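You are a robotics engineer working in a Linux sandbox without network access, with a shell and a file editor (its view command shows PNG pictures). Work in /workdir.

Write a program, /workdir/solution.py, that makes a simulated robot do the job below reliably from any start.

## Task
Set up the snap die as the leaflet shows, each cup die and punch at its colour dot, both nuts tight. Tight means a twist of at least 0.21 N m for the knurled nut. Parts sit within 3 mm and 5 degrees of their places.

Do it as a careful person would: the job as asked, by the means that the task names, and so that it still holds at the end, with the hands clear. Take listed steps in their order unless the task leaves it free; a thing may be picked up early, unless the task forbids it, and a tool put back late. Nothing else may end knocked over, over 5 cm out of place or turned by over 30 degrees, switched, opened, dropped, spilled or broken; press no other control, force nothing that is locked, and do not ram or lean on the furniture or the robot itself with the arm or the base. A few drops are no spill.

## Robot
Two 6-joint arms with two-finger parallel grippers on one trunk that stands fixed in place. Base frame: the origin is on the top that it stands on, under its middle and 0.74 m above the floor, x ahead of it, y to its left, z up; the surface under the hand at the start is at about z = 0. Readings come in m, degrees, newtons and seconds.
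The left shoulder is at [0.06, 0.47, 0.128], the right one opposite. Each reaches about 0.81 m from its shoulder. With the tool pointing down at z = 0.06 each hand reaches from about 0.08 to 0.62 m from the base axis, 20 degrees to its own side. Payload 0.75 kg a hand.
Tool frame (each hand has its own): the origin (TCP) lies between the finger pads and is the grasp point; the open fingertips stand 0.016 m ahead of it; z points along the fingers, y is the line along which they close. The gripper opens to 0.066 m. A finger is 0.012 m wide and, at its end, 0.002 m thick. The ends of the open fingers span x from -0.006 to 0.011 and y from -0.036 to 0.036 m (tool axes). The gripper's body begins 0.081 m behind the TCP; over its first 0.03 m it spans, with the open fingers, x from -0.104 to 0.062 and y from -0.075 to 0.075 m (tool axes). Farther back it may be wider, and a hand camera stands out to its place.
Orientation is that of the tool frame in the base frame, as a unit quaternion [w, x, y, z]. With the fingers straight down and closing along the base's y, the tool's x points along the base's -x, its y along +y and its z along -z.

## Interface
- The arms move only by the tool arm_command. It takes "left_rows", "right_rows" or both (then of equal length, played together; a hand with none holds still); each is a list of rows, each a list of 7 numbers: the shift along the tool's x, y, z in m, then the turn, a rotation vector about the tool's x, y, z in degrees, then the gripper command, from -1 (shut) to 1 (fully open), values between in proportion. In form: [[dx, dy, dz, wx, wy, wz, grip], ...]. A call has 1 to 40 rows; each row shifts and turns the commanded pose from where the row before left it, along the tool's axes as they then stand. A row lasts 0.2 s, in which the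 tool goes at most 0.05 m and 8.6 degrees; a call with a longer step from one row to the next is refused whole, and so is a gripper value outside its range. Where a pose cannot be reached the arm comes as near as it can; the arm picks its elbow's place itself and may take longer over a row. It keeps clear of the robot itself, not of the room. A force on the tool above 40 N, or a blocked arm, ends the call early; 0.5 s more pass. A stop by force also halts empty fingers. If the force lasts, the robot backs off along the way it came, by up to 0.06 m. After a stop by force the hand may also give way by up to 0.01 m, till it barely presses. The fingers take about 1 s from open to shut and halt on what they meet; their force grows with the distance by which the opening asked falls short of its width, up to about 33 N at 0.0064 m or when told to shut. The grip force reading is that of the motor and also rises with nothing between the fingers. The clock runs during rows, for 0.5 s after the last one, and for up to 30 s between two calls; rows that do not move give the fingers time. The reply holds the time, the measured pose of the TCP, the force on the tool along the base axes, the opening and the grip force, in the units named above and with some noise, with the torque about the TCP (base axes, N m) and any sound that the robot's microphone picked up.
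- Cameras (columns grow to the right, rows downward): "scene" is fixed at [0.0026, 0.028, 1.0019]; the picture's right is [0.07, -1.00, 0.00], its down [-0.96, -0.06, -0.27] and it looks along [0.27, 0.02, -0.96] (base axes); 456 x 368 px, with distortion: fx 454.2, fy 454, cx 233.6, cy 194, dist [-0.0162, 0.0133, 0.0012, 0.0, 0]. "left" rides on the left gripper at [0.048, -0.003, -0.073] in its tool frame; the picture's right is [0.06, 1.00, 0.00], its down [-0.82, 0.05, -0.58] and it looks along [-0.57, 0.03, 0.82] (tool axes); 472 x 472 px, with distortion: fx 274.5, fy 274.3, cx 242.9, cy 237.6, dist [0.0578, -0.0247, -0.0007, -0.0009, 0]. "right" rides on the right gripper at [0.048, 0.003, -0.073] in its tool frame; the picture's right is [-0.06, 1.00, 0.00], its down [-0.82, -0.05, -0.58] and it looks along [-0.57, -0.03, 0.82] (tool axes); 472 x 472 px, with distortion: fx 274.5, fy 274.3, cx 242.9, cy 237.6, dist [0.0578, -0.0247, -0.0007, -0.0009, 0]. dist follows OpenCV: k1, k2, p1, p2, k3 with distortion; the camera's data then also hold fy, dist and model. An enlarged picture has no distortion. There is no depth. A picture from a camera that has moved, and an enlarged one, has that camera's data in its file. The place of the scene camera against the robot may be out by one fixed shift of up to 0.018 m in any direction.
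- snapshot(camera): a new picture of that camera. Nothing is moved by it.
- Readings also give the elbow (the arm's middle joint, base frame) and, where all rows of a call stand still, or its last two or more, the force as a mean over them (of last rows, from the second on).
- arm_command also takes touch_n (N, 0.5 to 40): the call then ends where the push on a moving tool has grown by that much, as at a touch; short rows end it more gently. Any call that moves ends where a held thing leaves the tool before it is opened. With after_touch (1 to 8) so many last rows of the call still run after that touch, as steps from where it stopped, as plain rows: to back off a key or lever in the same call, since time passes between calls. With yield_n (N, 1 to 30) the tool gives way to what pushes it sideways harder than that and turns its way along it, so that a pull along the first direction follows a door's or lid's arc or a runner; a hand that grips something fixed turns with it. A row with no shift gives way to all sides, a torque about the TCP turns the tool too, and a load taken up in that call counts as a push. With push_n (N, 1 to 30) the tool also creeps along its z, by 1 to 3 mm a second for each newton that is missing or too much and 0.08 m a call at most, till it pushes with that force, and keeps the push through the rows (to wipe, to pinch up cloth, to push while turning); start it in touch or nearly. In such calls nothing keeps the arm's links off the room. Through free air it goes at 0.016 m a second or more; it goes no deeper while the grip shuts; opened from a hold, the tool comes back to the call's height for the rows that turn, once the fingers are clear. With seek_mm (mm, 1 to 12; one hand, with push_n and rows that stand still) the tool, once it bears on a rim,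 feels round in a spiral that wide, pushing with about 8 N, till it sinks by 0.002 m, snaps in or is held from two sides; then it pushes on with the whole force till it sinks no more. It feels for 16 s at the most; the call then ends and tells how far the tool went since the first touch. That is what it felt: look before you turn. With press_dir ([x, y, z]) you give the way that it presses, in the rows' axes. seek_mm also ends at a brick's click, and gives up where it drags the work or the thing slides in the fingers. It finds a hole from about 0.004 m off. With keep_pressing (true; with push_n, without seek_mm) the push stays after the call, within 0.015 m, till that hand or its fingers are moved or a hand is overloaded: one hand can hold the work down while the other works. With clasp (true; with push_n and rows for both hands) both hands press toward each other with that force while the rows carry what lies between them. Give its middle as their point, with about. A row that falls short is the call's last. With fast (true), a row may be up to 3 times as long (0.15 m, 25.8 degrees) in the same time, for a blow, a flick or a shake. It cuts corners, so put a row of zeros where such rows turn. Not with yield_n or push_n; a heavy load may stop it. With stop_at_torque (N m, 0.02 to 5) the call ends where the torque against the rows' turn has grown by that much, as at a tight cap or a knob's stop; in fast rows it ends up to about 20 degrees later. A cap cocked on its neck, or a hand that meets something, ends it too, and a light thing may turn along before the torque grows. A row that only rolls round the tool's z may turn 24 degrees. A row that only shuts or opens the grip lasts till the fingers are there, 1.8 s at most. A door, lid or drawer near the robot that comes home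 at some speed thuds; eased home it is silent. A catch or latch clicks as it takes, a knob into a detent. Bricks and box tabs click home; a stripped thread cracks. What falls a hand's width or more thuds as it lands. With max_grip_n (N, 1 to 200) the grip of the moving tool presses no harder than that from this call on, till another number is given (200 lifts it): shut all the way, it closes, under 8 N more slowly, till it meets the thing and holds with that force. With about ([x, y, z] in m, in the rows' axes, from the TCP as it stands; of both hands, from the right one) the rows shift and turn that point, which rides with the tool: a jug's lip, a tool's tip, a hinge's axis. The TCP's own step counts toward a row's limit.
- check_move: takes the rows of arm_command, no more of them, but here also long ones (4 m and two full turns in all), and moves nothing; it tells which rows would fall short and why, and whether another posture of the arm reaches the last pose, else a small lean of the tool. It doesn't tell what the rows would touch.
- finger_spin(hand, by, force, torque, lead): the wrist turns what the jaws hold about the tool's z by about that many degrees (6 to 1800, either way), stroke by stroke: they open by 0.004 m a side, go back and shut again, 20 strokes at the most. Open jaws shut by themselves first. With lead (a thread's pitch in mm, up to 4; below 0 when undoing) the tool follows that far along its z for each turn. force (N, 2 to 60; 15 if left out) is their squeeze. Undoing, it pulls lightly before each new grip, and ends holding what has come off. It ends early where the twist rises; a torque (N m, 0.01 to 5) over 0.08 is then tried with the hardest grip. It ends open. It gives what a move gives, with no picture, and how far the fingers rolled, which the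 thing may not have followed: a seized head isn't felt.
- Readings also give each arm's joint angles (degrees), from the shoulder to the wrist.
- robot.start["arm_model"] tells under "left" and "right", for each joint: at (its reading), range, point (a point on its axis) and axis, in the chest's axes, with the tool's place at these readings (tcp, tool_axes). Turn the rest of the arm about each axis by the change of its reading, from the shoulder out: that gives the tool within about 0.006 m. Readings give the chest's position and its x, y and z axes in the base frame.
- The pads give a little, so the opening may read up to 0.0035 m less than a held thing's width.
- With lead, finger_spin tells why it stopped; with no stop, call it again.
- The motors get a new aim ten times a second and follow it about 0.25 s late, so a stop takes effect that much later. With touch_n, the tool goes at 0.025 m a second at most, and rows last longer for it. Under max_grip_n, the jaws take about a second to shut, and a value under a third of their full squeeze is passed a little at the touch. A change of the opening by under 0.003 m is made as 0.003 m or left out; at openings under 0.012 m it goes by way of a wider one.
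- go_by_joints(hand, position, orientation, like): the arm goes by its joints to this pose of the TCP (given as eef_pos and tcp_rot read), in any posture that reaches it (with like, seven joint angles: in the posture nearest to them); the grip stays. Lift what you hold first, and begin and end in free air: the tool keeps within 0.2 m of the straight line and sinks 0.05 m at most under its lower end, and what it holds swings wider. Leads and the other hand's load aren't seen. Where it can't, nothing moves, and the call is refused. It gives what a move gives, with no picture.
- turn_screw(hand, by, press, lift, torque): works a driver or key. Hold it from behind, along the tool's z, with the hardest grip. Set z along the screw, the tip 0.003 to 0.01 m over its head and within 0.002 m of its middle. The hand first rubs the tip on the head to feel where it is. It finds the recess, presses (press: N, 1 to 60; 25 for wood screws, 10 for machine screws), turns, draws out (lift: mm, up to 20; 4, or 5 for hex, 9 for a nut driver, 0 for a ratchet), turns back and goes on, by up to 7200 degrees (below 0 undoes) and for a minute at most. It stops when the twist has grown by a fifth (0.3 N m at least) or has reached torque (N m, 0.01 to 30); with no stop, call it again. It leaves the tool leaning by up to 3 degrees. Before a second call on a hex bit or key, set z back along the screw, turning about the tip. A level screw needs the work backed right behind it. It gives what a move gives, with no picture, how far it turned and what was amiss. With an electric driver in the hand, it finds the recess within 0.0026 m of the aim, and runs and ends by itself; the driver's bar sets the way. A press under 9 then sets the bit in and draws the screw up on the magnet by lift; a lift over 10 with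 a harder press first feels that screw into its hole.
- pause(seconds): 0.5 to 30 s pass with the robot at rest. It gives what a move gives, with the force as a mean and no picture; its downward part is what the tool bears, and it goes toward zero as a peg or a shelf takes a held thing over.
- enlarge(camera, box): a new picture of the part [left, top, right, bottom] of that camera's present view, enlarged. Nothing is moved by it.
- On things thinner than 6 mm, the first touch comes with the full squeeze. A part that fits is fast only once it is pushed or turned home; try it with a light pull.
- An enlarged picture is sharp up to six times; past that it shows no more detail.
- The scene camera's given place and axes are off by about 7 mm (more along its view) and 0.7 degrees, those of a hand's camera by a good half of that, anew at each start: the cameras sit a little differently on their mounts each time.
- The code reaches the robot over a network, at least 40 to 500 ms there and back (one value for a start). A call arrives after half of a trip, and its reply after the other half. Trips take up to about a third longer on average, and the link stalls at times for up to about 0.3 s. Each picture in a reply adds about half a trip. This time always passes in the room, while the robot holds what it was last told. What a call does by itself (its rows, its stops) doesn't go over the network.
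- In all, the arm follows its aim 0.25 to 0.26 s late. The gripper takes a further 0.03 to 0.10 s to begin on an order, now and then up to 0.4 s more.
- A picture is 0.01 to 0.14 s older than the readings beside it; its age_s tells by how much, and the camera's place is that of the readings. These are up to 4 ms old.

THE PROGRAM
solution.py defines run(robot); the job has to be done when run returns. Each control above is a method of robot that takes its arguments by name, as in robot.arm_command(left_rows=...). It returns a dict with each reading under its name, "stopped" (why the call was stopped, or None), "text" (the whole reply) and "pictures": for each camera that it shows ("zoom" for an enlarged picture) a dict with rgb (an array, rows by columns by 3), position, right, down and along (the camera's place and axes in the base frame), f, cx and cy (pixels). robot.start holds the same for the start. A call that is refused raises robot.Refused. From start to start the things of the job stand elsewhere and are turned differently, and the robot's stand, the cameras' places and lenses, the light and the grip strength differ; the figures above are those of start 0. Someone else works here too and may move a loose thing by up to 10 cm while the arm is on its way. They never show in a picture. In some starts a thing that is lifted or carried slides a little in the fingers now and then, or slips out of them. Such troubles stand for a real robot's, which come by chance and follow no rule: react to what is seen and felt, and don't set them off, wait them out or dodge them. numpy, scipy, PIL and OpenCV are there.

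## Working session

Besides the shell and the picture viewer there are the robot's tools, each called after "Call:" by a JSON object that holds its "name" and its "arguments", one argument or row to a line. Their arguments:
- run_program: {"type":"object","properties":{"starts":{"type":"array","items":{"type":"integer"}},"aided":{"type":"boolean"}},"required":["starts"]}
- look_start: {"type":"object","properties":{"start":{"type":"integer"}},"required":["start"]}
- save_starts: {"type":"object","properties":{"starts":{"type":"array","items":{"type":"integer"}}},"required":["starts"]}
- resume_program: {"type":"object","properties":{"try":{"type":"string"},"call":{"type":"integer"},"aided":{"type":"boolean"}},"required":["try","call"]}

Start 0 reads:
time_s: 0.0
left_eef_pos: [0.2987, 0.293, 0.2966]
left_tcp_rot: [-0.003, 0.001, 1.0, 0.002]
left_wrist_force: [-0.3, 0.2, -1.2]
left_ft_torque: [0.0, -0.02, -0.01]
left_grip_width: 0.066
left_gripper_force: 0.0
left_joint angles: [36.5, -10.2, 0.0, 88.2, 0.1, 102.5, 36.4]
left_elbow: [0.065, 0.467, 0.434]
right_eef_pos: [0.2892, -0.0244, 0.2268]
right_tcp_rot: [-0.004, -0.001, 1.0, -0.006]
right_wrist_force: [-1.2, 0.2, -0.5]
right_ft_torque: [0.03, -0.01, 0.0]
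right_grip_width: 0.066
right_gripper_force: 0.0
right_joint angles: [62.8, 33.5, 0.0, 40.8, 0.0, 106.5, 62.7]
right_elbow: [0.1581, -0.2789, 0.345]
chest position: [-0.0, 0.0001, 0.1278]
chest axes: [[1.0, -0.0004, 0.0], [0.0004, 1.0, 0.0], [0.0, 0.0, 1.0]]
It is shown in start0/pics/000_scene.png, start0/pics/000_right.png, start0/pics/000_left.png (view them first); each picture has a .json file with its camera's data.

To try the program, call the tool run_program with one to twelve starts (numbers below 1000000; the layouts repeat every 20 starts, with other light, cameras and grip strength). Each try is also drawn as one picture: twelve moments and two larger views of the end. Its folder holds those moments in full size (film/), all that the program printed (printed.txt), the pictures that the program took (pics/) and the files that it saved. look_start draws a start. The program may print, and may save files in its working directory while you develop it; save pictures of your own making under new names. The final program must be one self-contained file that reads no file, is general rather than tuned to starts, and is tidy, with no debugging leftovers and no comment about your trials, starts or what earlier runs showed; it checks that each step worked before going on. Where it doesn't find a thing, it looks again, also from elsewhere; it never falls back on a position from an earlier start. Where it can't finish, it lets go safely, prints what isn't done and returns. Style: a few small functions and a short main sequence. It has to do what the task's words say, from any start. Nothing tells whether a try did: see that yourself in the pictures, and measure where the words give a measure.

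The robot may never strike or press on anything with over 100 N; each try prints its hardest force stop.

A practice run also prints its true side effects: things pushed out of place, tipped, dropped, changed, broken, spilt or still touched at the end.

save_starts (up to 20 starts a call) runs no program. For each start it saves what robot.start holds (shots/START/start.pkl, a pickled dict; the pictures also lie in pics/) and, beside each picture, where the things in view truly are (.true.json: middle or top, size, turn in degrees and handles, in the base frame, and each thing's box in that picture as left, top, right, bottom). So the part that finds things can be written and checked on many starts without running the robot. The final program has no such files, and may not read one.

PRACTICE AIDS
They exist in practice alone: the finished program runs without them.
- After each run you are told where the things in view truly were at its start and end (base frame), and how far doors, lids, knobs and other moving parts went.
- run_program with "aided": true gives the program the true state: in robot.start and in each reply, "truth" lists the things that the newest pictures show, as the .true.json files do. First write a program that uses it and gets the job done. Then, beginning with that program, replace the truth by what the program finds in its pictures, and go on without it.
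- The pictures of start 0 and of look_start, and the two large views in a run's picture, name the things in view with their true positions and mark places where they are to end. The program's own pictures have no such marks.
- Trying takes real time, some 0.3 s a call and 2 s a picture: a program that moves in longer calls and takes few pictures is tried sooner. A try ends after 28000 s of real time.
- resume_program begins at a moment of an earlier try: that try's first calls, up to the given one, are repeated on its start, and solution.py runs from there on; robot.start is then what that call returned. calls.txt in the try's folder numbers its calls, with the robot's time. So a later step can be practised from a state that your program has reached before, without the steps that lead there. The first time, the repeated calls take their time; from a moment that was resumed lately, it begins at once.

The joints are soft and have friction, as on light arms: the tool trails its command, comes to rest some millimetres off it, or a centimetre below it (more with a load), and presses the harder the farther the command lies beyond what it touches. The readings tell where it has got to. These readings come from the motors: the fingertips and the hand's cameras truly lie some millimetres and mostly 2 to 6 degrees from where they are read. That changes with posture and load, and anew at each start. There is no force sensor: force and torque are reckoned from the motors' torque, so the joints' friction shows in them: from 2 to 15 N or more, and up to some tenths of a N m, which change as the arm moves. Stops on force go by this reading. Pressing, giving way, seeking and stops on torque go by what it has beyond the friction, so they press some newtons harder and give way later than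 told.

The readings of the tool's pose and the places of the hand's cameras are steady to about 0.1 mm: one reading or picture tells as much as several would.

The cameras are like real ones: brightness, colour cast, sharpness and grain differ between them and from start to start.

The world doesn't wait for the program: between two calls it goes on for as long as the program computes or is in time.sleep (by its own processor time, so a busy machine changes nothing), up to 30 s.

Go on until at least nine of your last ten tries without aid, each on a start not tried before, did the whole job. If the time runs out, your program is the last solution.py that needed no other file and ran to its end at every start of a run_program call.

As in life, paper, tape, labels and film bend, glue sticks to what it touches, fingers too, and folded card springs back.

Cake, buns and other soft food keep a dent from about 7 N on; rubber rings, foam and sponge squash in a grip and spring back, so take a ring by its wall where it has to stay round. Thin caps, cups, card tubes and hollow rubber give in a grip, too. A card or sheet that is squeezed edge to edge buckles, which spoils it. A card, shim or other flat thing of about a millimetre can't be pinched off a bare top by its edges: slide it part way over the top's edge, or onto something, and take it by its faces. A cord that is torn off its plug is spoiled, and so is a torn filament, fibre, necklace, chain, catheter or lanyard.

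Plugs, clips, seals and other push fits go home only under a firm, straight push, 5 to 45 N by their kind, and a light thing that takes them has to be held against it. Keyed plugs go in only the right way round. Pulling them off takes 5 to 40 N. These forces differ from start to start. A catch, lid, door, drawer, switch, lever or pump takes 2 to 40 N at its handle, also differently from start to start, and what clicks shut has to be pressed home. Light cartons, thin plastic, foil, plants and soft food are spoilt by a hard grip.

```bash
cd /workdir; ls -laR . | head -60; cat start0/pics/*.json; nproc; free -g; python3 -c "import cv2, scipy, numpy; print(cv2.__version__, scipy.__version__, numpy.__version__)"
```

```text
.:
total 16
drwxr-xr-x  4 agent agent 4096 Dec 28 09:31 .
drwxr-xr-x 22 root  root  4096 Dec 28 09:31 ..
drwxr-xr-x  2 agent agent 4096 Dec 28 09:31 pics
drwxr-xr-x  3 agent agent 4096 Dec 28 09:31 start0

./pics:
total 8
drwxr-xr-x 2 agent agent 4096 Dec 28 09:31 .
drwxr-xr-x 4 agent agent 4096 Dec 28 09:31 ..

./start0:
total 12
drwxr-xr-x 3 agent agent 4096 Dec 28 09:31 .
drwxr-xr-x 4 agent agent 4096 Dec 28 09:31 ..
drwxr-xr-x 2 agent agent 4096 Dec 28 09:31 pics

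./start0/pics:
total 880
drwxr-xr-x 2 agent agent   4096 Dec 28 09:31 .
drwxr-xr-x 3 agent agent   4096 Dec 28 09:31 ..
-rw-r--r-- 1 agent agent    275 Jan  1  1970 000_left.json
-rw-r--r-- 1 agent agent 276856 Jan  1  1970 000_left.png
-rw-r--r-- 1 agent agent    279 Jan  1  1970 000_right.json
-rw-r--r-- 1 agent agent 345137 Jan  1  1970 000_right.png
-rw-r--r-- 1 agent agent    271 Jan  1  1970 000_scene.json
-rw-r--r-- 1 agent agent 252241 Jan  1  1970 000_scene.png
{"position": [0.2511, 0.291, 0.37], "right": [-0.0583, 0.9983, 0.0044], "down": [0.8208, 0.0454, 0.5694], "along": [0.5683, 0.0368, -0.8221], "f": 274.5, "cx": 242.9, "cy": 237.6, "fy": 274.3, "dist": [0.0578, -0.0247, -0.0007, -0.0009, 0], "model": "radial", "age_s": 0.036}{"position": [0.2416, -0.0211, 0.3013], "right": [0.0582, 0.9982, -0.012], "down": [0.8205, -0.041, 0.5701], "along": [0.5686, -0.0431, -0.8215], "f": 274.5, "cx": 242.9, "cy": 237.6, "fy": 274.3, "dist": [0.0578, -0.0247, -0.0007, -0.0009, 0], "model": "radial", "age_s": 0.038}{"position": [0.0026, 0.028, 1.0019], "right": [0.0671, -0.9977, 0.0], "down": [-0.9619, -0.0646, -0.2657], "along": [0.2651, 0.0178, -0.964], "f": 454.2, "cx": 233.6, "cy": 194.0, "fy": 454.0, "dist": [-0.0162, 0.0133, 0.0012, 0.0, 0], "model": "radial", "age_s": 0.097}2
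               total        used        free      shared  buff/cache   available
Mem:               3           0           3           0           0           3
Swap:              0           0           0
4.12.0 1.16.1 2.3.5
```

View /workdir/start0/pics/000_scene.png

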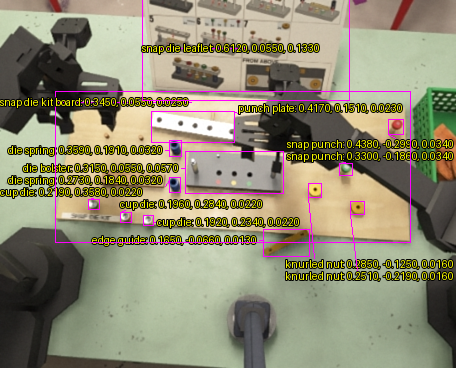

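View /workdir/start0/pics/000_right.png

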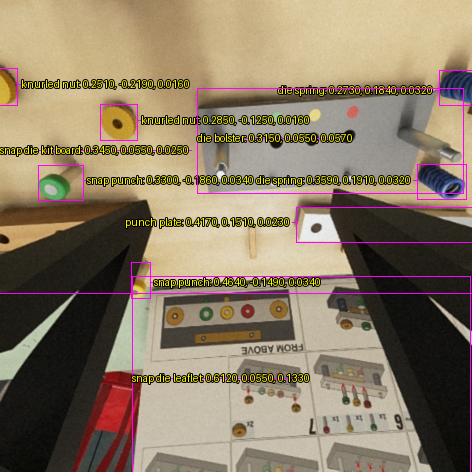

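View /workdir/start0/pics/000_left.png

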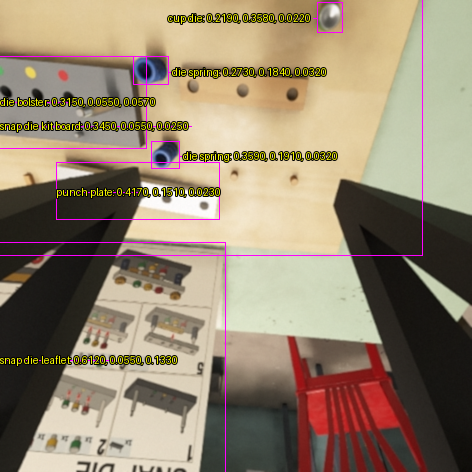

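Call:
{"name": "save_starts", "arguments": {
  "starts": [0,1,2,3,4,5,6,7,8,9,10,11,12,13,14,15,16,17,18,19]
}}

```text
shots/0: start.pkl, pics/000_scene.true.json, pics/000_right.true.json, pics/000_left.true.json
shots/1: start.pkl, pics/000_scene.true.json, pics/000_right.true.json, pics/000_left.true.json
shots/2: start.pkl, pics/000_scene.true.json, pics/000_right.true.json, pics/000_left.true.json
shots/3: start.pkl, pics/000_scene.true.json, pics/000_right.true.json, pics/000_left.true.json
shots/4: start.pkl, pics/000_scene.true.json, pics/000_right.true.json, pics/000_left.true.json
shots/5: start.pkl, pics/000_scene.true.json, pics/000_right.true.json, pics/000_left.true.json
shots/6: start.pkl, pics/000_scene.true.json, pics/000_right.true.json, pics/000_left.true.json
shots/7: start.pkl, pics/000_scene.true.json, pics/000_right.true.json, pics/000_left.true.json
shots/8: start.pkl, pics/000_scene.true.json, pics/000_right.true.json, pics/000_left.true.json
shots/9: start.pkl, pics/000_scene.true.json, pics/000_right.true.json, pics/000_left.true.json
shots/10: start.pkl, pics/000_scene.true.json, pics/000_right.true.json, pics/000_left.true.json
shots/11: start.pkl, pics/000_scene.true.json, pics/000_right.true.json, pics/000_left.true.json
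shots/12: start.pkl, pics/000_scene.true.json, pics/000_right.true.json, pics/000_left.true.json
shots/13: start.pkl, pics/000_scene.true.json, pics/000_right.true.json, pics/000_left.true.json
shots/14: start.pkl, pics/000_scene.true.json, pics/000_right.true.json, pics/000_left.true.json
shots/15: start.pkl, pics/000_scene.true.json, pics/000_right.true.json, pics/000_left.true.json
shots/16: start.pkl, pics/000_scene.true.json, pics/000_right.true.json, pics/000_left.true.json
shots/17: start.pkl, pics/000_scene.true.json, pics/000_right.true.json, pics/000_left.true.json
shots/18: start.pkl, pics/000_scene.true.json, pics/000_right.true.json, pics/000_left.true.json
shots/19: start.pkl, pics/000_scene.true.json, pics/000_right.true.json, pics/000_left.true.json
```

Call:
{"name": "look_start", "arguments": {
  "start": 1
}}

```text
time_s: 0.0
left_eef_pos: [0.3162, 0.16, 0.2294]
left_tcp_rot: [-0.003, 0.001, 1.0, 0.004]
left_wrist_force: [0.2, 0.0, 0.4]
left_ft_torque: [0.01, -0.01, 0.02]
left_grip_width: 0.0661
left_gripper_force: 0.1
left_joint angles: [50.4, 8.8, 0.0, 78.7, 0.0, 93.2, 50.3]
left_elbow: [0.1271, 0.3889, 0.415]
right_eef_pos: [0.3242, -0.1412, 0.2295]
right_tcp_rot: [-0.004, -0.001, 1.0, -0.004]
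right_wrist_force: [0.0, 0.2, 0.0]
right_ft_torque: [0.02, 0.0, 0.0]
right_grip_width: 0.0661
right_gripper_force: 0.0
right_joint angles: [51.2, 12.9, 0.0, 72.9, 0.2, 94.8, 51.0]
right_elbow: [0.138, -0.373, 0.407]
chest position: [0.0001, -0.0, 0.128]
chest axes: [[1.0, -0.0004, 0.0], [0.0004, 1.0, 0.0], [0.0, 0.0, 1.0]]
pictures: runs/002_start1/pics/000_scene.png, runs/002_start1/pics/000_right.png, runs/002_start1/pics/000_left.png
```

```bash
cd /workdir; cat shots/0/pics/000_scene.true.json; echo; ls shots/0 shots/0/pics; python3 -c "
import pickle
d=pickle.load(open('shots/0/start.pkl','rb'))
for k,v in d.items():
    if k=='pictures':
        for c,p in v.items(): print(c,{a:(b.shape if hasattr(b,'shape') and a=='rgb' else b) for a,b in p.items()})
    else: print(k,repr(v))
"
```

```text
{"time_s": 0.0, "things": [{"name": "cup die", "centre": [0.196, 0.284, 0.022], "size": [0.02, 0.02, 0.025], "yaw": 152.0, "tilt": 0, "foot_top_z": [0.009, 0.034], "box": [120, 212, 131, 222]}, {"name": "snap punch", "centre": [0.438, -0.299, 0.034], "size": [0.022, 0.021, 0.05], "yaw": -167.0, "tilt": 0, "foot_top_z": [0.009, 0.059], "box": [388, 119, 403, 134]}, {"name": "cup die", "centre": [0.192, 0.234, 0.022], "size": [0.02, 0.02, 0.025], "yaw": -62.0, "tilt": 0, "foot_top_z": [0.009, 0.034], "box": [143, 215, 153, 225]}, {"name": "snap punch", "centre": [0.464, -0.149, 0.034], "size": [0.022, 0.021, 0.05], "yaw": 179.0, "tilt": 0, "foot_top_z": [0.009, 0.059]}, {"name": "cup die", "centre": [0.219, 0.358, 0.022], "size": [0.02, 0.02, 0.025], "yaw": 162.0, "tilt": 0, "foot_top_z": [0.009, 0.034], "box": [88, 199, 99, 209]}, {"name": "snap punch", "centre": [0.33, -0.186, 0.034], "size": [0.022, 0.021, 0.05], "yaw": 68.0, "tilt": 0, "foot_top_z": [0.009, 0.059], "box": [339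, 163, 352, 175]}, {"name": "die spring", "centre": [0.273, 0.184, 0.032], "size": [0.02, 0.02, 0.045], "yaw": 10.0, "tilt": 0, "foot_top_z": [0.009, 0.054], "box": [169, 177, 180, 192]}, {"name": "die spring", "centre": [0.359, 0.191, 0.032], "size": [0.02, 0.02, 0.045], "yaw": -164.0, "tilt": 0, "foot_top_z": [0.009, 0.054], "box": [169, 140, 181, 156]}, {"name": "edge guide", "centre": [0.165, -0.066, 0.013], "size": [0.104, 0.014, 0.014], "yaw": -61.0, "tilt": 10, "foot_top_z": [0.0, 0.025], "box": [263, 229, 309, 256]}, {"name": "punch plate", "centre": [0.417, 0.151, 0.023], "size": [0.204, 0.036, 0.016], "yaw": 82.0, "tilt": 4, "foot_top_z": [0.009, 0.037], "box": [151, 111, 234, 142]}, {"name": "knurled nut", "centre": [0.285, -0.125, 0.016], "size": [0.029, 0.028, 0.014], "yaw": -90.0, "tilt": 0, "foot_top_z": [0.009, 0.023], "box": [308, 183, 321, 197]}, {"name": "knurled nut", "centre": [0.251, -0.219, 0.016], "size": [0.029, 0.028, 0.014], "yaw": -54.0, "tilt": 0, "foot_top_z": [0.009, 0.023], "box": [350, 201, 364, 214]}, {"name": "die bolster", "centre": [0.315, 0.055, 0.057], "size": [0.21, 0.08, 0.096], "yaw": -90.0, "tilt": 0, "foot_top_z": [0.009, 0.106], "box": [185, 151, 283, 193]}, {"name": "snap die kit board", "centre": [0.345, 0.055, 0.025], "size": [0.78, 0.32, 0.049], "yaw": -90.0, "tilt": 0, "foot_top_z": [0.0, 0.049], "box": [55, 91, 410, 242]}, {"name": "snap die leaflet", "centre": [0.612, 0.055, 0.133], "size": [0.42, 0.193, 0.265], "yaw": -90.0, "tilt": 0, "foot_top_z": [0.0, 0.265], "box": [142, -1, 349, 100]}]}
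shots/0:
pics
start.pkl

shots/0/pics:
000_left.json
000_left.png
000_left.true.json
000_right.json
000_right.png
000_right.true.json
000_scene.json
000_scene.png
000_scene.true.json
stopped None
text 'time_s: 0.0\nleft_eef_pos: [0.2987, 0.293, 0.2966]\nleft_tcp_rot: [-0.003, 0.001, 1.0, 0.002]\nleft_wrist_force: [-0.3, 0.2, -1.2]\nleft_ft_torque: [0.0, -0.02, -0.01]\nleft_grip_width: 0.066\nleft_gripper_force: 0.0\nleft_joint angles: [36.5, -10.2, 0.0, 88.2, 0.1, 102.5, 36.4]\nleft_elbow: [0.065, 0.467, 0.434]\nright_eef_pos: [0.2892, -0.0244, 0.2268]\nright_tcp_rot: [-0.004, -0.001, 1.0, -0.006]\nright_wrist_force: [-1.2, 0.2, -0.5]\nright_ft_torque: [0.03, -0.01, 0.0]\nright_grip_width: 0.066\nright_gripper_force: 0.0\nright_joint angles: [62.8, 33.5, 0.0, 40.8, 0.0, 106.5, 62.7]\nright_elbow: [0.1581, -0.2789, 0.345]\nchest position: [-0.0, 0.0001, 0.1278]\nchest axes: [[1.0, -0.0004, 0.0], [0.0004, 1.0, 0.0], [0.0, 0.0, 1.0]]'
time_s 0.0
left_eef_pos [0.2987, 0.293, 0.2966]
left_tcp_rot [-0.003, 0.001, 1.0, 0.002]
left_wrist_force [-0.3, 0.2, -1.2]
left_ft_torque [0.0, -0.02, -0.01]
left_grip_width 0.066
left_gripper_force 0.0
left_joint angles [36.5, -10.2, 0.0, 88.2, 0.1, 102.5, 36.4]
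left_elbow [0.065, 0.467, 0.434]
right_eef_pos [0.2892, -0.0244, 0.2268]
right_tcp_rot [-0.004, -0.001, 1.0, -0.006]
right_wrist_force [-1.2, 0.2, -0.5]
right_ft_torque [0.03, -0.01, 0.0]
right_grip_width 0.066
right_gripper_force 0.0
right_joint angles [62.8, 33.5, 0.0, 40.8, 0.0, 106.5, 62.7]
right_elbow [0.1581, -0.2789, 0.345]
chest position [-0.0, 0.0001, 0.1278]
chest axes [[1.0, -0.0004, 0.0], [0.0004, 1.0, 0.0], [0.0, 0.0, 1.0]]
scene {'position': array([0.0026, 0.028 , 1.0019]), 'right': array([ 0.0671, -0.9977,  0.    ]), 'down': array([-0.9619, -0.0646, -0.2657]), 'along': array([ 0.2651,  0.0178, -0.964 ]), 'f': 454.2, 'cx': 233.6, 'cy': 194.0, 'fy': 454.0, 'dist': array([-0.0162,  0.0133,  0.0012,  0.    ,  0.    ]), 'model': 'radial', 'age_s': 0.097, 'rgb': (368, 456, 3)}
right {'position': array([ 0.2416, -0.0211,  0.3013]), 'right': array([ 0.0582,  0.9982, -0.012 ]), 'down': array([ 0.8205, -0.041 ,  0.5701]), 'along': array([ 0.5686, -0.0431, -0.8215]), 'f': 274.5, 'cx': 242.9, 'cy': 237.6, 'fy': 274.3, 'dist': array([ 0.0578, -0.0247, -0.0007, -0.0009,  0.    ]), 'model': 'radial', 'age_s': 0.038, 'rgb': (472, 472, 3)}
left {'position': array([0.2511, 0.291 , 0.37  ]), 'right': array([-0.0583,  0.9983,  0.0044]), 'down': array([0.8208, 0.0454, 0.5694]), 'along': array([ 0.5683,  0.0368, -0.8221]), 'f': 274.5, 'cx': 242.9, 'cy': 237.6, 'fy': 274.3, 'dist': array([ 0.0578, -0.0247, -0.0007, -0.0009,  0.    ]), 'model': 'radial', 'age_s': 0.036, 'rgb': (472, 472, 3)}
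arm_model {'left': {'at': [36.5, -10.22, 0.0, 88.19, 0.08, 102.52, 36.39], 'range': [[-175.0, 175.0], [-104.0, 70.0], [0.0, 0.0], [2.0, 178.0], [-175.0, 175.0], [-105.0, 126.0], [-175.0, 175.0]], 'point': [[0.06, 0.47, -0.048], [0.06, 0.47, 0.0], [0.06, 0.47, 0.0], [0.0643, 0.4668, 0.3058], [0.2216, 0.3505, 0.3475], [0.3002, 0.2923, 0.3684], [0.2994, 0.2927, 0.2637]], 'axis': [[0.0, 0.0, -1.0], [0.5948, 0.8039, 0.0], [0.0, 0.0, 0.0], [0.5948, 0.8039, 0.0], [-0.7862, 0.5817, -0.2085], [0.595, 0.8037, -0.0014], [0.0077, -0.0039, 1.0]], 'slides': [False, False, False, False, False, False, False], 'tcp': [0.2987, 0.2931, 0.1687], 'tool_axes': [[-1.0, 0.0013, 0.0069], [0.0013, 1.0, 0.0039], [-0.0069, 0.0039, -1.0]]}, 'right': {'at': [62.79, 33.48, 0.0, 40.8, 0.04, 106.54, 62.66], 'range': [[-175.0, 175.0], [-104.0, 70.0], [0.0, 0.0], [2.0, 178.0], [-175.0, 175.0], [-105.0, 126.0], [-175.0, 175.0]], 'point': [[0.06, -0.47, -0.048], [0.06, -0.47, 0.0], [0.06, -0.47, 0.0], [0.1584, -0.2787, 0.2174], [0.2464, -0.1074, 0.2716], [0.2904, -0.0218, 0.2987], [0.2897, -0.0231, 0.194]], 'axis': [[0.0, 0.0, 1.0], [-0.8893, 0.4572, 0.0], [0.0, 0.0, 0.0], [-0.8893, 0.4572, 0.0], [0.4401, 0.8561, 0.271], [-0.8894, 0.4571, 0.0006], [-0.007, -0.0123, -0.9999]], 'slides': [False, False, False, False, False, False, False], 'tcp': [0.2891, -0.0243, 0.099], 'tool_axes': [[-1.0, -0.0016, 0.0063], [-0.0017, 0.9999, -0.0123], [-0.0063, -0.0123, -0.9999]]}}
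```

View /workdir/runs/002_start1/pics/000_scene.png

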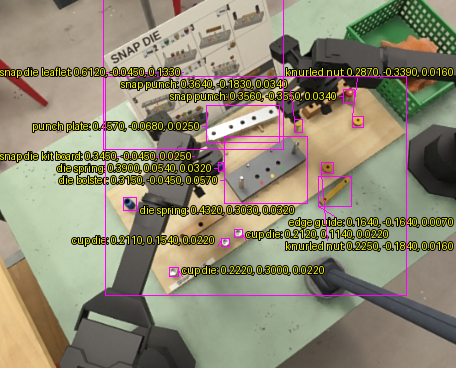

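```bash
cd /workdir; mkdir -p v; cat > mont.py <<'E'
import pickle, numpy as np, cv2
ims=[]
for s in range(20):
    d=pickle.load(open(f'shots/{s}/start.pkl','rb'))
    p=d['pictures']['scene']
    print(s,p['rgb'].shape,p['position'],p['along'],p['right'],p['f'],d['pictures']['left']['rgb'].shape,d['pictures']['left']['f'],d['left_eef_pos'],d['right_eef_pos'],d['chest position'])
    im=cv2.resize(p['rgb'][...,::-1],(456,368)).copy()
    cv2.putText(im,str(s),(5,20),0,0.7,(0,0,255),2)
    ims.append(im)
for k in range(2):
    cv2.imwrite(f'v/mont{k}.png',np.vstack([np.hstack((ims+ims)[k*12+r*4:k*12+r*4+4]) for r in range(3)]))
E
python3 mont.py
python3 - <<'E'
import json
for s in range(20):
    T=json.load(open(f'/workdir/shots/{s}/pics/000_scene.true.json'))['things']
    print('---',s)
    for t in sorted(T,key=lambda t:t['name']):
        if s<4 or t['name'] in('die bolster','edge guide','punch plate'): print('  ',t['name'],t['centre'],t['size'],t['yaw'],t['tilt'],t['foot_top_z'])
E
```

```text
0 (368, 456, 3) [0.0026 0.028  1.0019] [ 0.2651  0.0178 -0.964 ] [ 0.0671 -0.9977  0.    ] 454.2 (472, 472, 3) 274.5 [0.2987, 0.293, 0.2966] [0.2892, -0.0244, 0.2268] [-0.0, 0.0001, 0.1278]
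1 (368, 456, 3) [0.0732 0.2072 0.9905] [ 0.2377 -0.1614 -0.9578] [-0.5617 -0.8273  0.    ] 384.1 (472, 472, 3) 274.5 [0.3162, 0.16, 0.2294] [0.3242, -0.1412, 0.2295] [0.0001, -0.0, 0.128]
2 (368, 456, 3) [ 0.0877 -0.0785  1.0226] [ 0.1999  0.1751 -0.964 ] [ 0.659  -0.7522  0.    ] 455.8 (472, 472, 3) 274.5 [0.2684, 0.2321, 0.337] [0.2898, -0.0115, 0.2271] [-0.0, -0.0, 0.1279]
3 (368, 456, 3) [-0.0754  1.0838  0.6109] [ 0.2933 -0.8647 -0.4078] [-0.947  -0.3212  0.    ] 503.4 (472, 472, 3) 274.5 [0.2988, 0.1899, 0.2906] [0.3467, -0.0721, 0.2281] [-0.0, 0.0, 0.128]
4 (368, 456, 3) [ 0.1226 -0.5787  0.7875] [ 0.1607  0.6039 -0.7807] [ 0.9664 -0.2571  0.    ] 403.8 (472, 472, 3) 274.5 [0.3097, 0.1719, 0.2594] [0.3428, -0.0887, 0.2275] [0.0001, 0.0001, 0.1281]
5 (368, 456, 3) [-0.0865  0.043   1.3365] [ 0.2898 -0.0296 -0.9566] [-0.1015 -0.9948  0.    ] 503.4 (472, 472, 3) 274.5 [0.2986, 0.1906, 0.3067] [0.3326, -0.1208, 0.2283] [0.0, 0.0001, 0.1279]
6 (368, 456, 3) [-0.1165 -0.0931  1.3025] [ 0.3532  0.0719 -0.9328] [ 0.1996 -0.9799  0.    ] 503.4 (472, 472, 3) 274.5 [0.3584, 0.2163, 0.229] [0.3261, -0.1388, 0.2289] [-0.0001, 0.0002, 0.1279]
7 (368, 456, 3) [-0.03    0.0477  0.9581] [ 0.2738 -0.0545 -0.9602] [-0.1953 -0.9807  0.    ] 366.7 (472, 472, 3) 274.5 [0.3165, 0.1583, 0.2291] [0.3397, -0.1003, 0.2283] [-0.0, -0.0002, 0.128]
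8 (368, 456, 3) [-0.2346  0.0063  1.2956] [ 0.3844  0.0229 -0.9229] [ 0.0595 -0.9982  0.    ] 503.4 (472, 472, 3) 274.5 [0.3333, 0.2914, 0.3107] [0.3508, -0.0498, 0.2271] [0.0, 0.0003, 0.128]
9 (368, 456, 3) [ 0.1278 -0.2343  0.9695] [ 0.1186  0.2506 -0.9608] [ 0.9039 -0.4277  0.    ] 436.1 (472, 472, 3) 274.5 [0.3455, 0.2364, 0.2297] [0.3444, -0.0825, 0.2274] [0.0001, 0.0001, 0.1279]
10 (368, 456, 3) [ 0.1004 -0.1945  1.0117] [ 0.1453  0.2494 -0.9575] [ 0.864  -0.5034  0.    ] 406.7 (472, 472, 3) 274.5 [0.3266, 0.2619, 0.2862] [0.3455, -0.0786, 0.2272] [-0.0, -0.0001, 0.128]
11 (368, 456, 3) [-0.1616  0.054   1.321 ] [ 0.3076 -0.0271 -0.9511] [-0.0879 -0.9961  0.    ] 503.4 (472, 472, 3) 274.5 [0.3157, 0.1608, 0.229] [0.3312, -0.1262, 0.2283] [0.0, 0.0001, 0.128]
12 (368, 456, 3) [0.0722 0.07   1.0018] [ 0.1792 -0.0442 -0.9828] [-0.2395 -0.9709  0.    ] 381.9 (472, 472, 3) 274.5 [0.2848, 0.2103, 0.296] [0.3439, -0.0873, 0.2512] [-0.0, 0.0001, 0.128]
13 (368, 456, 3) [ 0.1161 -0.1106  1.0171] [ 0.1785  0.1275 -0.9756] [ 0.5811 -0.8138  0.    ] 391.3 (472, 472, 3) 274.5 [0.3169, 0.1595, 0.2293] [0.3383, -0.1052, 0.2282] [-0.0001, 0.0001, 0.1279]
14 (368, 456, 3) [-0.0865  0.1433  1.2972] [ 0.286  -0.0882 -0.9542] [-0.2945 -0.9556  0.    ] 503.4 (472, 472, 3) 274.5 [0.3157, 0.1606, 0.2284] [0.3349, -0.116, 0.2649] [0.0001, 0.0, 0.1281]
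15 (368, 456, 3) [-0.1565  0.4256  0.7171] [ 0.5284 -0.4701 -0.707 ] [-0.6647 -0.7471  0.    ] 476.5 (472, 472, 3) 274.5 [0.3531, 0.2251, 0.2294] [0.3438, -0.0864, 0.2279] [0.0001, 0.0, 0.1278]
16 (368, 456, 3) [0.1387 0.7307 0.3665] [ 0.2695 -0.913  -0.3062] [-0.9591 -0.2831  0.    ] 456.8 (472, 472, 3) 274.5 [0.3232, 0.145, 0.2287] [0.3339, -0.1184, 0.228] [0.0001, -0.0, 0.1281]
17 (368, 456, 3) [0.0912 0.1313 1.0354] [ 0.1903 -0.1091 -0.9757] [-0.4974 -0.8675  0.    ] 347.7 (472, 472, 3) 274.5 [0.3315, 0.1256, 0.2282] [0.3191, -0.1542, 0.2297] [0.0, 0.0, 0.128]
18 (368, 456, 3) [0.0898 0.0692 1.0058] [ 0.1685 -0.0396 -0.9849] [-0.2288 -0.9735  0.    ] 342.9 (472, 472, 3) 274.5 [0.3325, 0.1227, 0.2574] [0.3337, -0.1194, 0.2282] [-0.0, -0.0001, 0.128]
19 (368, 456, 3) [-0.072  -0.0461  0.9507] [ 0.3903  0.1053 -0.9146] [ 0.2605 -0.9655  0.    ] 421.3 (472, 472, 3) 274.5 [0.2916, 0.2006, 0.2713] [0.3389, -0.1032, 0.2283] [-0.0001, -0.0001, 0.128]
--- 0
   cup die [0.196, 0.284, 0.022] [0.02, 0.02, 0.025] 152.0 0 [0.009, 0.034]
   cup die [0.192, 0.234, 0.022] [0.02, 0.02, 0.025] -62.0 0 [0.009, 0.034]
   cup die [0.219, 0.358, 0.022] [0.02, 0.02, 0.025] 162.0 0 [0.009, 0.034]
   die bolster [0.315, 0.055, 0.057] [0.21, 0.08, 0.096] -90.0 0 [0.009, 0.106]
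   die spring [0.273, 0.184, 0.032] [0.02, 0.02, 0.045] 10.0 0 [0.009, 0.054]
   die spring [0.359, 0.191, 0.032] [0.02, 0.02, 0.045] -164.0 0 [0.009, 0.054]
   edge guide [0.165, -0.066, 0.013] [0.104, 0.014, 0.014] -61.0 10 [0.0, 0.025]
   knurled nut [0.285, -0.125, 0.016] [0.029, 0.028, 0.014] -90.0 0 [0.009, 0.023]
   knurled nut [0.251, -0.219, 0.016] [0.029, 0.028, 0.014] -54.0 0 [0.009, 0.023]
   punch plate [0.417, 0.151, 0.023] [0.204, 0.036, 0.016] 82.0 4 [0.009, 0.037]
   snap die kit board [0.345, 0.055, 0.025] [0.78, 0.32, 0.049] -90.0 0 [0.0, 0.049]
   snap die leaflet [0.612, 0.055, 0.133] [0.42, 0.193, 0.265] -90.0 0 [0.0, 0.265]
   snap punch [0.438, -0.299, 0.034] [0.022, 0.021, 0.05] -167.0 0 [0.009, 0.059]
   snap punch [0.464, -0.149, 0.034] [0.022, 0.021, 0.05] 179.0 0 [0.009, 0.059]
   snap punch [0.33, -0.186, 0.034] [0.022, 0.021, 0.05] 68.0 0 [0.009, 0.059]
--- 1
   cup die [0.211, 0.154, 0.022] [0.02, 0.02, 0.025] -31.0 0 [0.009, 0.034]
   cup die [0.212, 0.114, 0.022] [0.02, 0.02, 0.025] -47.0 0 [0.009, 0.034]
   cup die [0.222, 0.3, 0.022] [0.02, 0.02, 0.025] 97.0 0 [0.009, 0.034]
   die bolster [0.315, -0.045, 0.057] [0.21, 0.08, 0.096] -90.0 0 [0.009, 0.106]
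   die spring [0.432, 0.303, 0.032] [0.02, 0.02, 0.045] 38.0 0 [0.009, 0.054]
   die spring [0.39, 0.054, 0.032] [0.02, 0.02, 0.045] -117.0 0 [0.009, 0.054]
   edge guide [0.164, -0.164, 0.007] [0.104, 0.014, 0.014] 97.0 0 [0.0, 0.014]
   knurled nut [0.225, -0.184, 0.016] [0.029, 0.028, 0.014] -170.0 0 [0.009, 0.023]
   knurled nut [0.287, -0.339, 0.016] [0.029, 0.028, 0.014] 45.0 0 [0.009, 0.023]
   punch plate [0.457, -0.068, 0.025] [0.204, 0.036, 0.016] -102.0 0 [0.017, 0.033]
   snap die kit board [0.345, -0.045, 0.025] [0.78, 0.32, 0.049] -90.0 0 [0.0, 0.049]
   snap die leaflet [0.612, -0.045, 0.133] [0.42, 0.193, 0.265] -90.0 0 [0.0, 0.265]
   snap punch [0.356, -0.355, 0.034] [0.022, 0.021, 0.05] 39.0 0 [0.009, 0.059]
   snap punch [0.364, -0.183, 0.034] [0.022, 0.021, 0.05] 161.0 0 [0.009, 0.059]
   snap punch [0.421, -0.292, 0.034] [0.022, 0.021, 0.05] -113.0 0 [0.009, 0.059]
--- 2
   cup die [0.198, 0.194, 0.022] [0.02, 0.02, 0.025] -7.0 0 [0.009, 0.034]
   cup die [0.244, 0.155, 0.022] [0.02, 0.02, 0.025] -93.0 0 [0.009, 0.034]
   cup die [0.169, 0.245, 0.013] [0.02, 0.02, 0.025] 119.0 0 [0.0, 0.025]
   die bolster [0.315, 0.005, 0.057] [0.21, 0.08, 0.096] -90.0 0 [0.009, 0.106]
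   die spring [0.354, 0.374, 0.032] [0.02, 0.02, 0.045] -58.0 0 [0.009, 0.054]
   die spring [0.332, 0.205, 0.032] [0.02, 0.02, 0.045] 102.0 0 [0.009, 0.054]
   edge guide [0.125, 0.05, 0.007] [0.104, 0.014, 0.014] 110.0 0 [0.0, 0.014]
   knurled nut [0.226, -0.142, 0.016] [0.029, 0.028, 0.014] 43.0 0 [0.009, 0.023]
   knurled nut [0.188, -0.222, 0.016] [0.029, 0.028, 0.014] -98.0 0 [0.009, 0.023]
   punch plate [0.474, 0.088, 0.022] [0.204, 0.036, 0.016] -97.0 17 [0.009, 0.035]
   snap die kit board [0.345, 0.005, 0.025] [0.78, 0.32, 0.049] -90.0 0 [0.0, 0.049]
   snap die leaflet [0.62, 0.075, 0.133] [0.42, 0.193, 0.265] -90.0 0 [0.0, 0.265]
   snap punch [0.303, -0.357, 0.034] [0.022, 0.021, 0.05] -45.0 0 [0.009, 0.059]
   snap punch [0.415, -0.182, 0.034] [0.022, 0.021, 0.05] 154.0 0 [0.009, 0.059]
   snap punch [0.362, -0.246, 0.035] [0.022, 0.021, 0.05] -23.0 5 [0.009, 0.061]
--- 3
   cup die [0.206, 0.211, 0.022] [0.02, 0.02, 0.025] 34.0 0 [0.009, 0.034]
   cup die [0.258, 0.099, 0.022] [0.02, 0.02, 0.025] -124.0 0 [0.009, 0.034]
   cup die [0.227, 0.263, 0.022] [0.02, 0.02, 0.025] -138.0 0 [0.009, 0.034]
   die bolster [0.315, -0.045, 0.057] [0.21, 0.08, 0.096] -90.0 0 [0.009, 0.106]
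   die spring [0.452, 0.327, 0.032] [0.02, 0.02, 0.045] -19.0 0 [0.009, 0.054]
   die spring [0.315, 0.24, 0.032] [0.02, 0.02, 0.045] 9.0 0 [0.009, 0.054]
   edge guide [0.197, 0.015, 0.016] [0.104, 0.014, 0.014] 176.0 0 [0.009, 0.023]
   punch plate [0.456, 0.045, 0.023] [0.204, 0.036, 0.016] 78.0 4 [0.009, 0.038]
   snap die kit board [0.345, -0.045, 0.025] [0.78, 0.32, 0.049] -90.0 0 [0.0, 0.049]
   snap die leaflet [0.617, -0.071, 0.133] [0.42, 0.193, 0.265] -91.0 0 [0.0, 0.265]
   snap punch [0.389, -0.411, 0.034] [0.022, 0.021, 0.05] -62.0 0 [0.009, 0.059]
   snap punch [0.381, -0.207, 0.034] [0.022, 0.021, 0.05] -113.0 0 [0.009, 0.059]
   snap punch [0.422, -0.283, 0.034] [0.022, 0.021, 0.05] 95.0 0 [0.009, 0.059]
--- 4
   die bolster [0.315, -0.045, 0.057] [0.21, 0.08, 0.096] -90.0 0 [0.009, 0.106]
   punch plate [0.42, -0.013, 0.024] [0.204, 0.036, 0.016] 70.0 4 [0.009, 0.038]
--- 5
   die bolster [0.315, -0.045, 0.057] [0.21, 0.08, 0.096] -90.0 0 [0.009, 0.106]
   edge guide [0.155, -0.137, 0.007] [0.104, 0.014, 0.014] -89.0 0 [0.0, 0.014]
   punch plate [0.453, -0.117, 0.024] [0.204, 0.036, 0.016] -79.0 4 [0.009, 0.04]
--- 6
   die bolster [0.315, -0.045, 0.057] [0.21, 0.08, 0.096] -90.0 0 [0.009, 0.106]
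   edge guide [0.172, 0.009, 0.013] [0.104, 0.014, 0.014] -119.0 12 [0.0, 0.027]
   punch plate [0.435, -0.045, 0.025] [0.204, 0.036, 0.016] -90.0 0 [0.017, 0.033]
--- 7
   die bolster [0.315, -0.045, 0.057] [0.21, 0.08, 0.096] -90.0 0 [0.009, 0.106]
   edge guide [0.188, -0.07, 0.016] [0.104, 0.014, 0.014] 14.0 0 [0.009, 0.023]
   punch plate [0.435, -0.045, 0.025] [0.204, 0.036, 0.016] -90.0 0 [0.017, 0.033]
--- 8
   die bolster [0.315, 0.005, 0.057] [0.21, 0.08, 0.096] -90.0 0 [0.009, 0.106]
   edge guide [0.169, -0.008, 0.007] [0.104, 0.014, 0.014] -88.0 90 [0.0, 0.014]
   punch plate [0.464, -0.051, 0.024] [0.204, 0.036, 0.016] 88.0 25 [0.009, 0.039]
--- 9
   die bolster [0.315, -0.045, 0.057] [0.21, 0.08, 0.096] -90.0 0 [0.009, 0.106]
   edge guide [0.132, -0.046, 0.007] [0.104, 0.014, 0.014] 110.0 0 [0.0, 0.014]
   punch plate [0.435, -0.045, 0.025] [0.204, 0.036, 0.016] -90.0 0 [0.017, 0.033]
--- 10
   die bolster [0.315, -0.045, 0.057] [0.21, 0.08, 0.096] -90.0 0 [0.009, 0.106]
   edge guide [0.164, -0.165, 0.012] [0.104, 0.014, 0.014] 119.0 10 [0.0, 0.025]
   punch plate [0.427, 0.126, 0.017] [0.204, 0.036, 0.016] 110.0 0 [0.009, 0.025]
--- 11
   die bolster [0.315, -0.045, 0.057] [0.21, 0.08, 0.096] -90.0 0 [0.009, 0.106]
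   edge guide [0.23, -0.243, 0.016] [0.104, 0.014, 0.014] -99.0 0 [0.009, 0.023]
   punch plate [0.456, -0.18, 0.022] [0.204, 0.036, 0.016] -84.0 3 [0.009, 0.034]
--- 12
   die bolster [0.315, -0.045, 0.057] [0.21, 0.08, 0.096] -90.0 0 [0.009, 0.106]
   edge guide [0.176, -0.185, 0.015] [0.104, 0.014, 0.014] -40.0 10 [0.0, 0.029]
   punch plate [0.435, 0.009, 0.025] [0.204, 0.036, 0.016] 85.0 4 [0.009, 0.041]
--- 13
   die bolster [0.315, -0.045, 0.057] [0.21, 0.08, 0.096] -90.0 0 [0.009, 0.106]
   edge guide [0.191, -0.077, 0.016] [0.104, 0.014, 0.014] -69.0 0 [0.009, 0.023]
   punch plate [0.447, 0.029, 0.024] [0.204, 0.036, 0.016] -110.0 4 [0.009, 0.04]
--- 14
   die bolster [0.315, -0.045, 0.057] [0.21, 0.08, 0.096] -90.0 0 [0.009, 0.106]
   edge guide [0.111, -0.095, 0.007] [0.104, 0.014, 0.014] -114.0 0 [0.0, 0.014]
   punch plate [0.435, -0.045, 0.025] [0.204, 0.036, 0.016] -90.0 0 [0.017, 0.033]
--- 15
   die bolster [0.315, -0.045, 0.057] [0.21, 0.08, 0.096] -90.0 0 [0.009, 0.106]
   edge guide [0.204, -0.113, 0.016] [0.104, 0.014, 0.014] 144.0 0 [0.009, 0.023]
   punch plate [0.474, 0.042, 0.021] [0.204, 0.036, 0.016] -88.0 15 [0.009, 0.034]
--- 16
   die bolster [0.315, -0.045, 0.057] [0.21, 0.08, 0.096] -90.0 0 [0.009, 0.106]
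   edge guide [0.179, 0.013, 0.014] [0.104, 0.014, 0.014] -74.0 20 [0.0, 0.028]
   punch plate [0.439, 0.003, 0.024] [0.204, 0.036, 0.016] -100.0 4 [0.009, 0.04]
--- 17
   die bolster [0.315, -0.045, 0.057] [0.21, 0.08, 0.096] -90.0 0 [0.009, 0.106]
   edge guide [0.145, -0.007, 0.007] [0.104, 0.014, 0.014] 106.0 0 [0.0, 0.014]
   punch plate [0.427, -0.063, 0.025] [0.204, 0.036, 0.016] 103.0 0 [0.017, 0.033]
--- 18
   die bolster [0.315, -0.045, 0.057] [0.21, 0.08, 0.096] -90.0 0 [0.009, 0.106]
   edge guide [0.183, -0.044, 0.016] [0.104, 0.014, 0.014] 151.0 10 [0.0, 0.031]
   punch plate [0.442, -0.131, 0.024] [0.204, 0.036, 0.016] 100.0 4 [0.009, 0.038]
--- 19
   die bolster [0.315, -0.045, 0.057] [0.21, 0.08, 0.096] -90.0 0 [0.009, 0.106]
   edge guide [0.186, -0.134, 0.016] [0.104, 0.014, 0.014] 177.0 0 [0.009, 0.023]
   punch plate [0.414, 0.006, 0.025] [0.204, 0.036, 0.016] -79.0 4 [0.009, 0.04]
```

View /workdir/v/mont0.png

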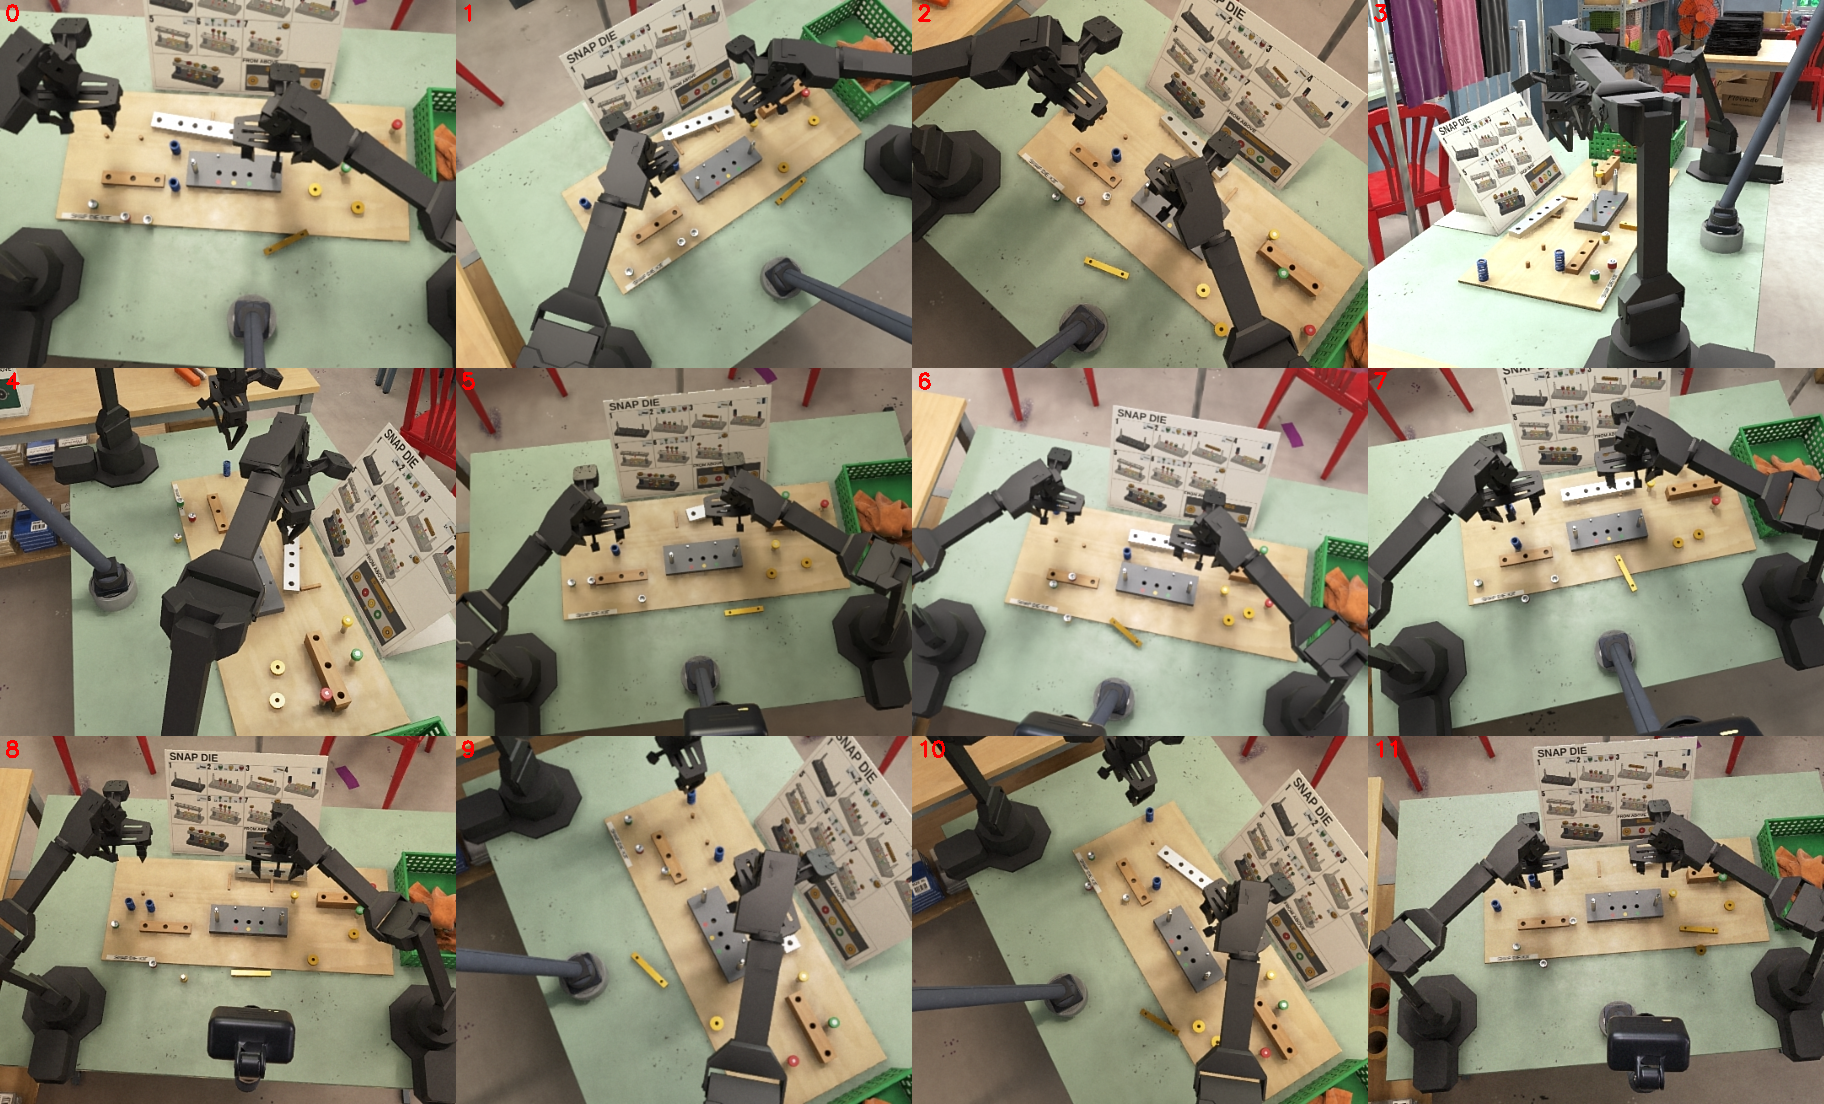

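```bash
cd /workdir; cat > solution.py <<'E'
import numpy as np, cv2, pickle
from scipy.spatial.transform import Rotation as Rot
def R_of(q): return Rot.from_quat([q[1],q[2],q[3],q[0]]).as_matrix()
def run(robot):
    r=robot.start
    def save(n,p):
        cv2.imwrite(n+'.png',p['rgb'][...,::-1]); print(n,{k:(v.shape if k=='rgb' else v) for k,v in p.items()})
    z=robot.enlarge(camera='scene',box=[140,10,330,130]); print(z['text']); print(z.keys()); save('z0',z['pictures']['zoom'])
    z=robot.enlarge(camera='scene',box=[190,160,300,230]); save('z1',z['pictures']['zoom'])
    # left hand: move and tilt toward the leaflet
    r=robot.arm_command(left_rows=[[0,-0.01,-0.005,0,0,0,1]]*10,right_rows=[[0,-0.015,-0.005,0,0,0,1]]*10)
    print(r['text']); print(r.keys(), r['pictures'].keys())
    r=robot.arm_command(left_rows=[[0,-0.015,0,0,0,0,1]]*10+[[0,0,0,0,-3,0,1]]*10)
    print(r['text'])
    r=robot.snapshot(camera='left'); print(r['text']); save('s',r['pictures']['left'])
    for i,b in enumerate([[100,100,380,380],[100,100,240,240],[240,100,380,240],[100,240,240,380],[240,240,380,380]]):
        z=robot.enlarge(camera='left',box=b); save('l%d'%i,z['pictures']['zoom'])
    print(z['text'])
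E
```

```text
(no output)
```

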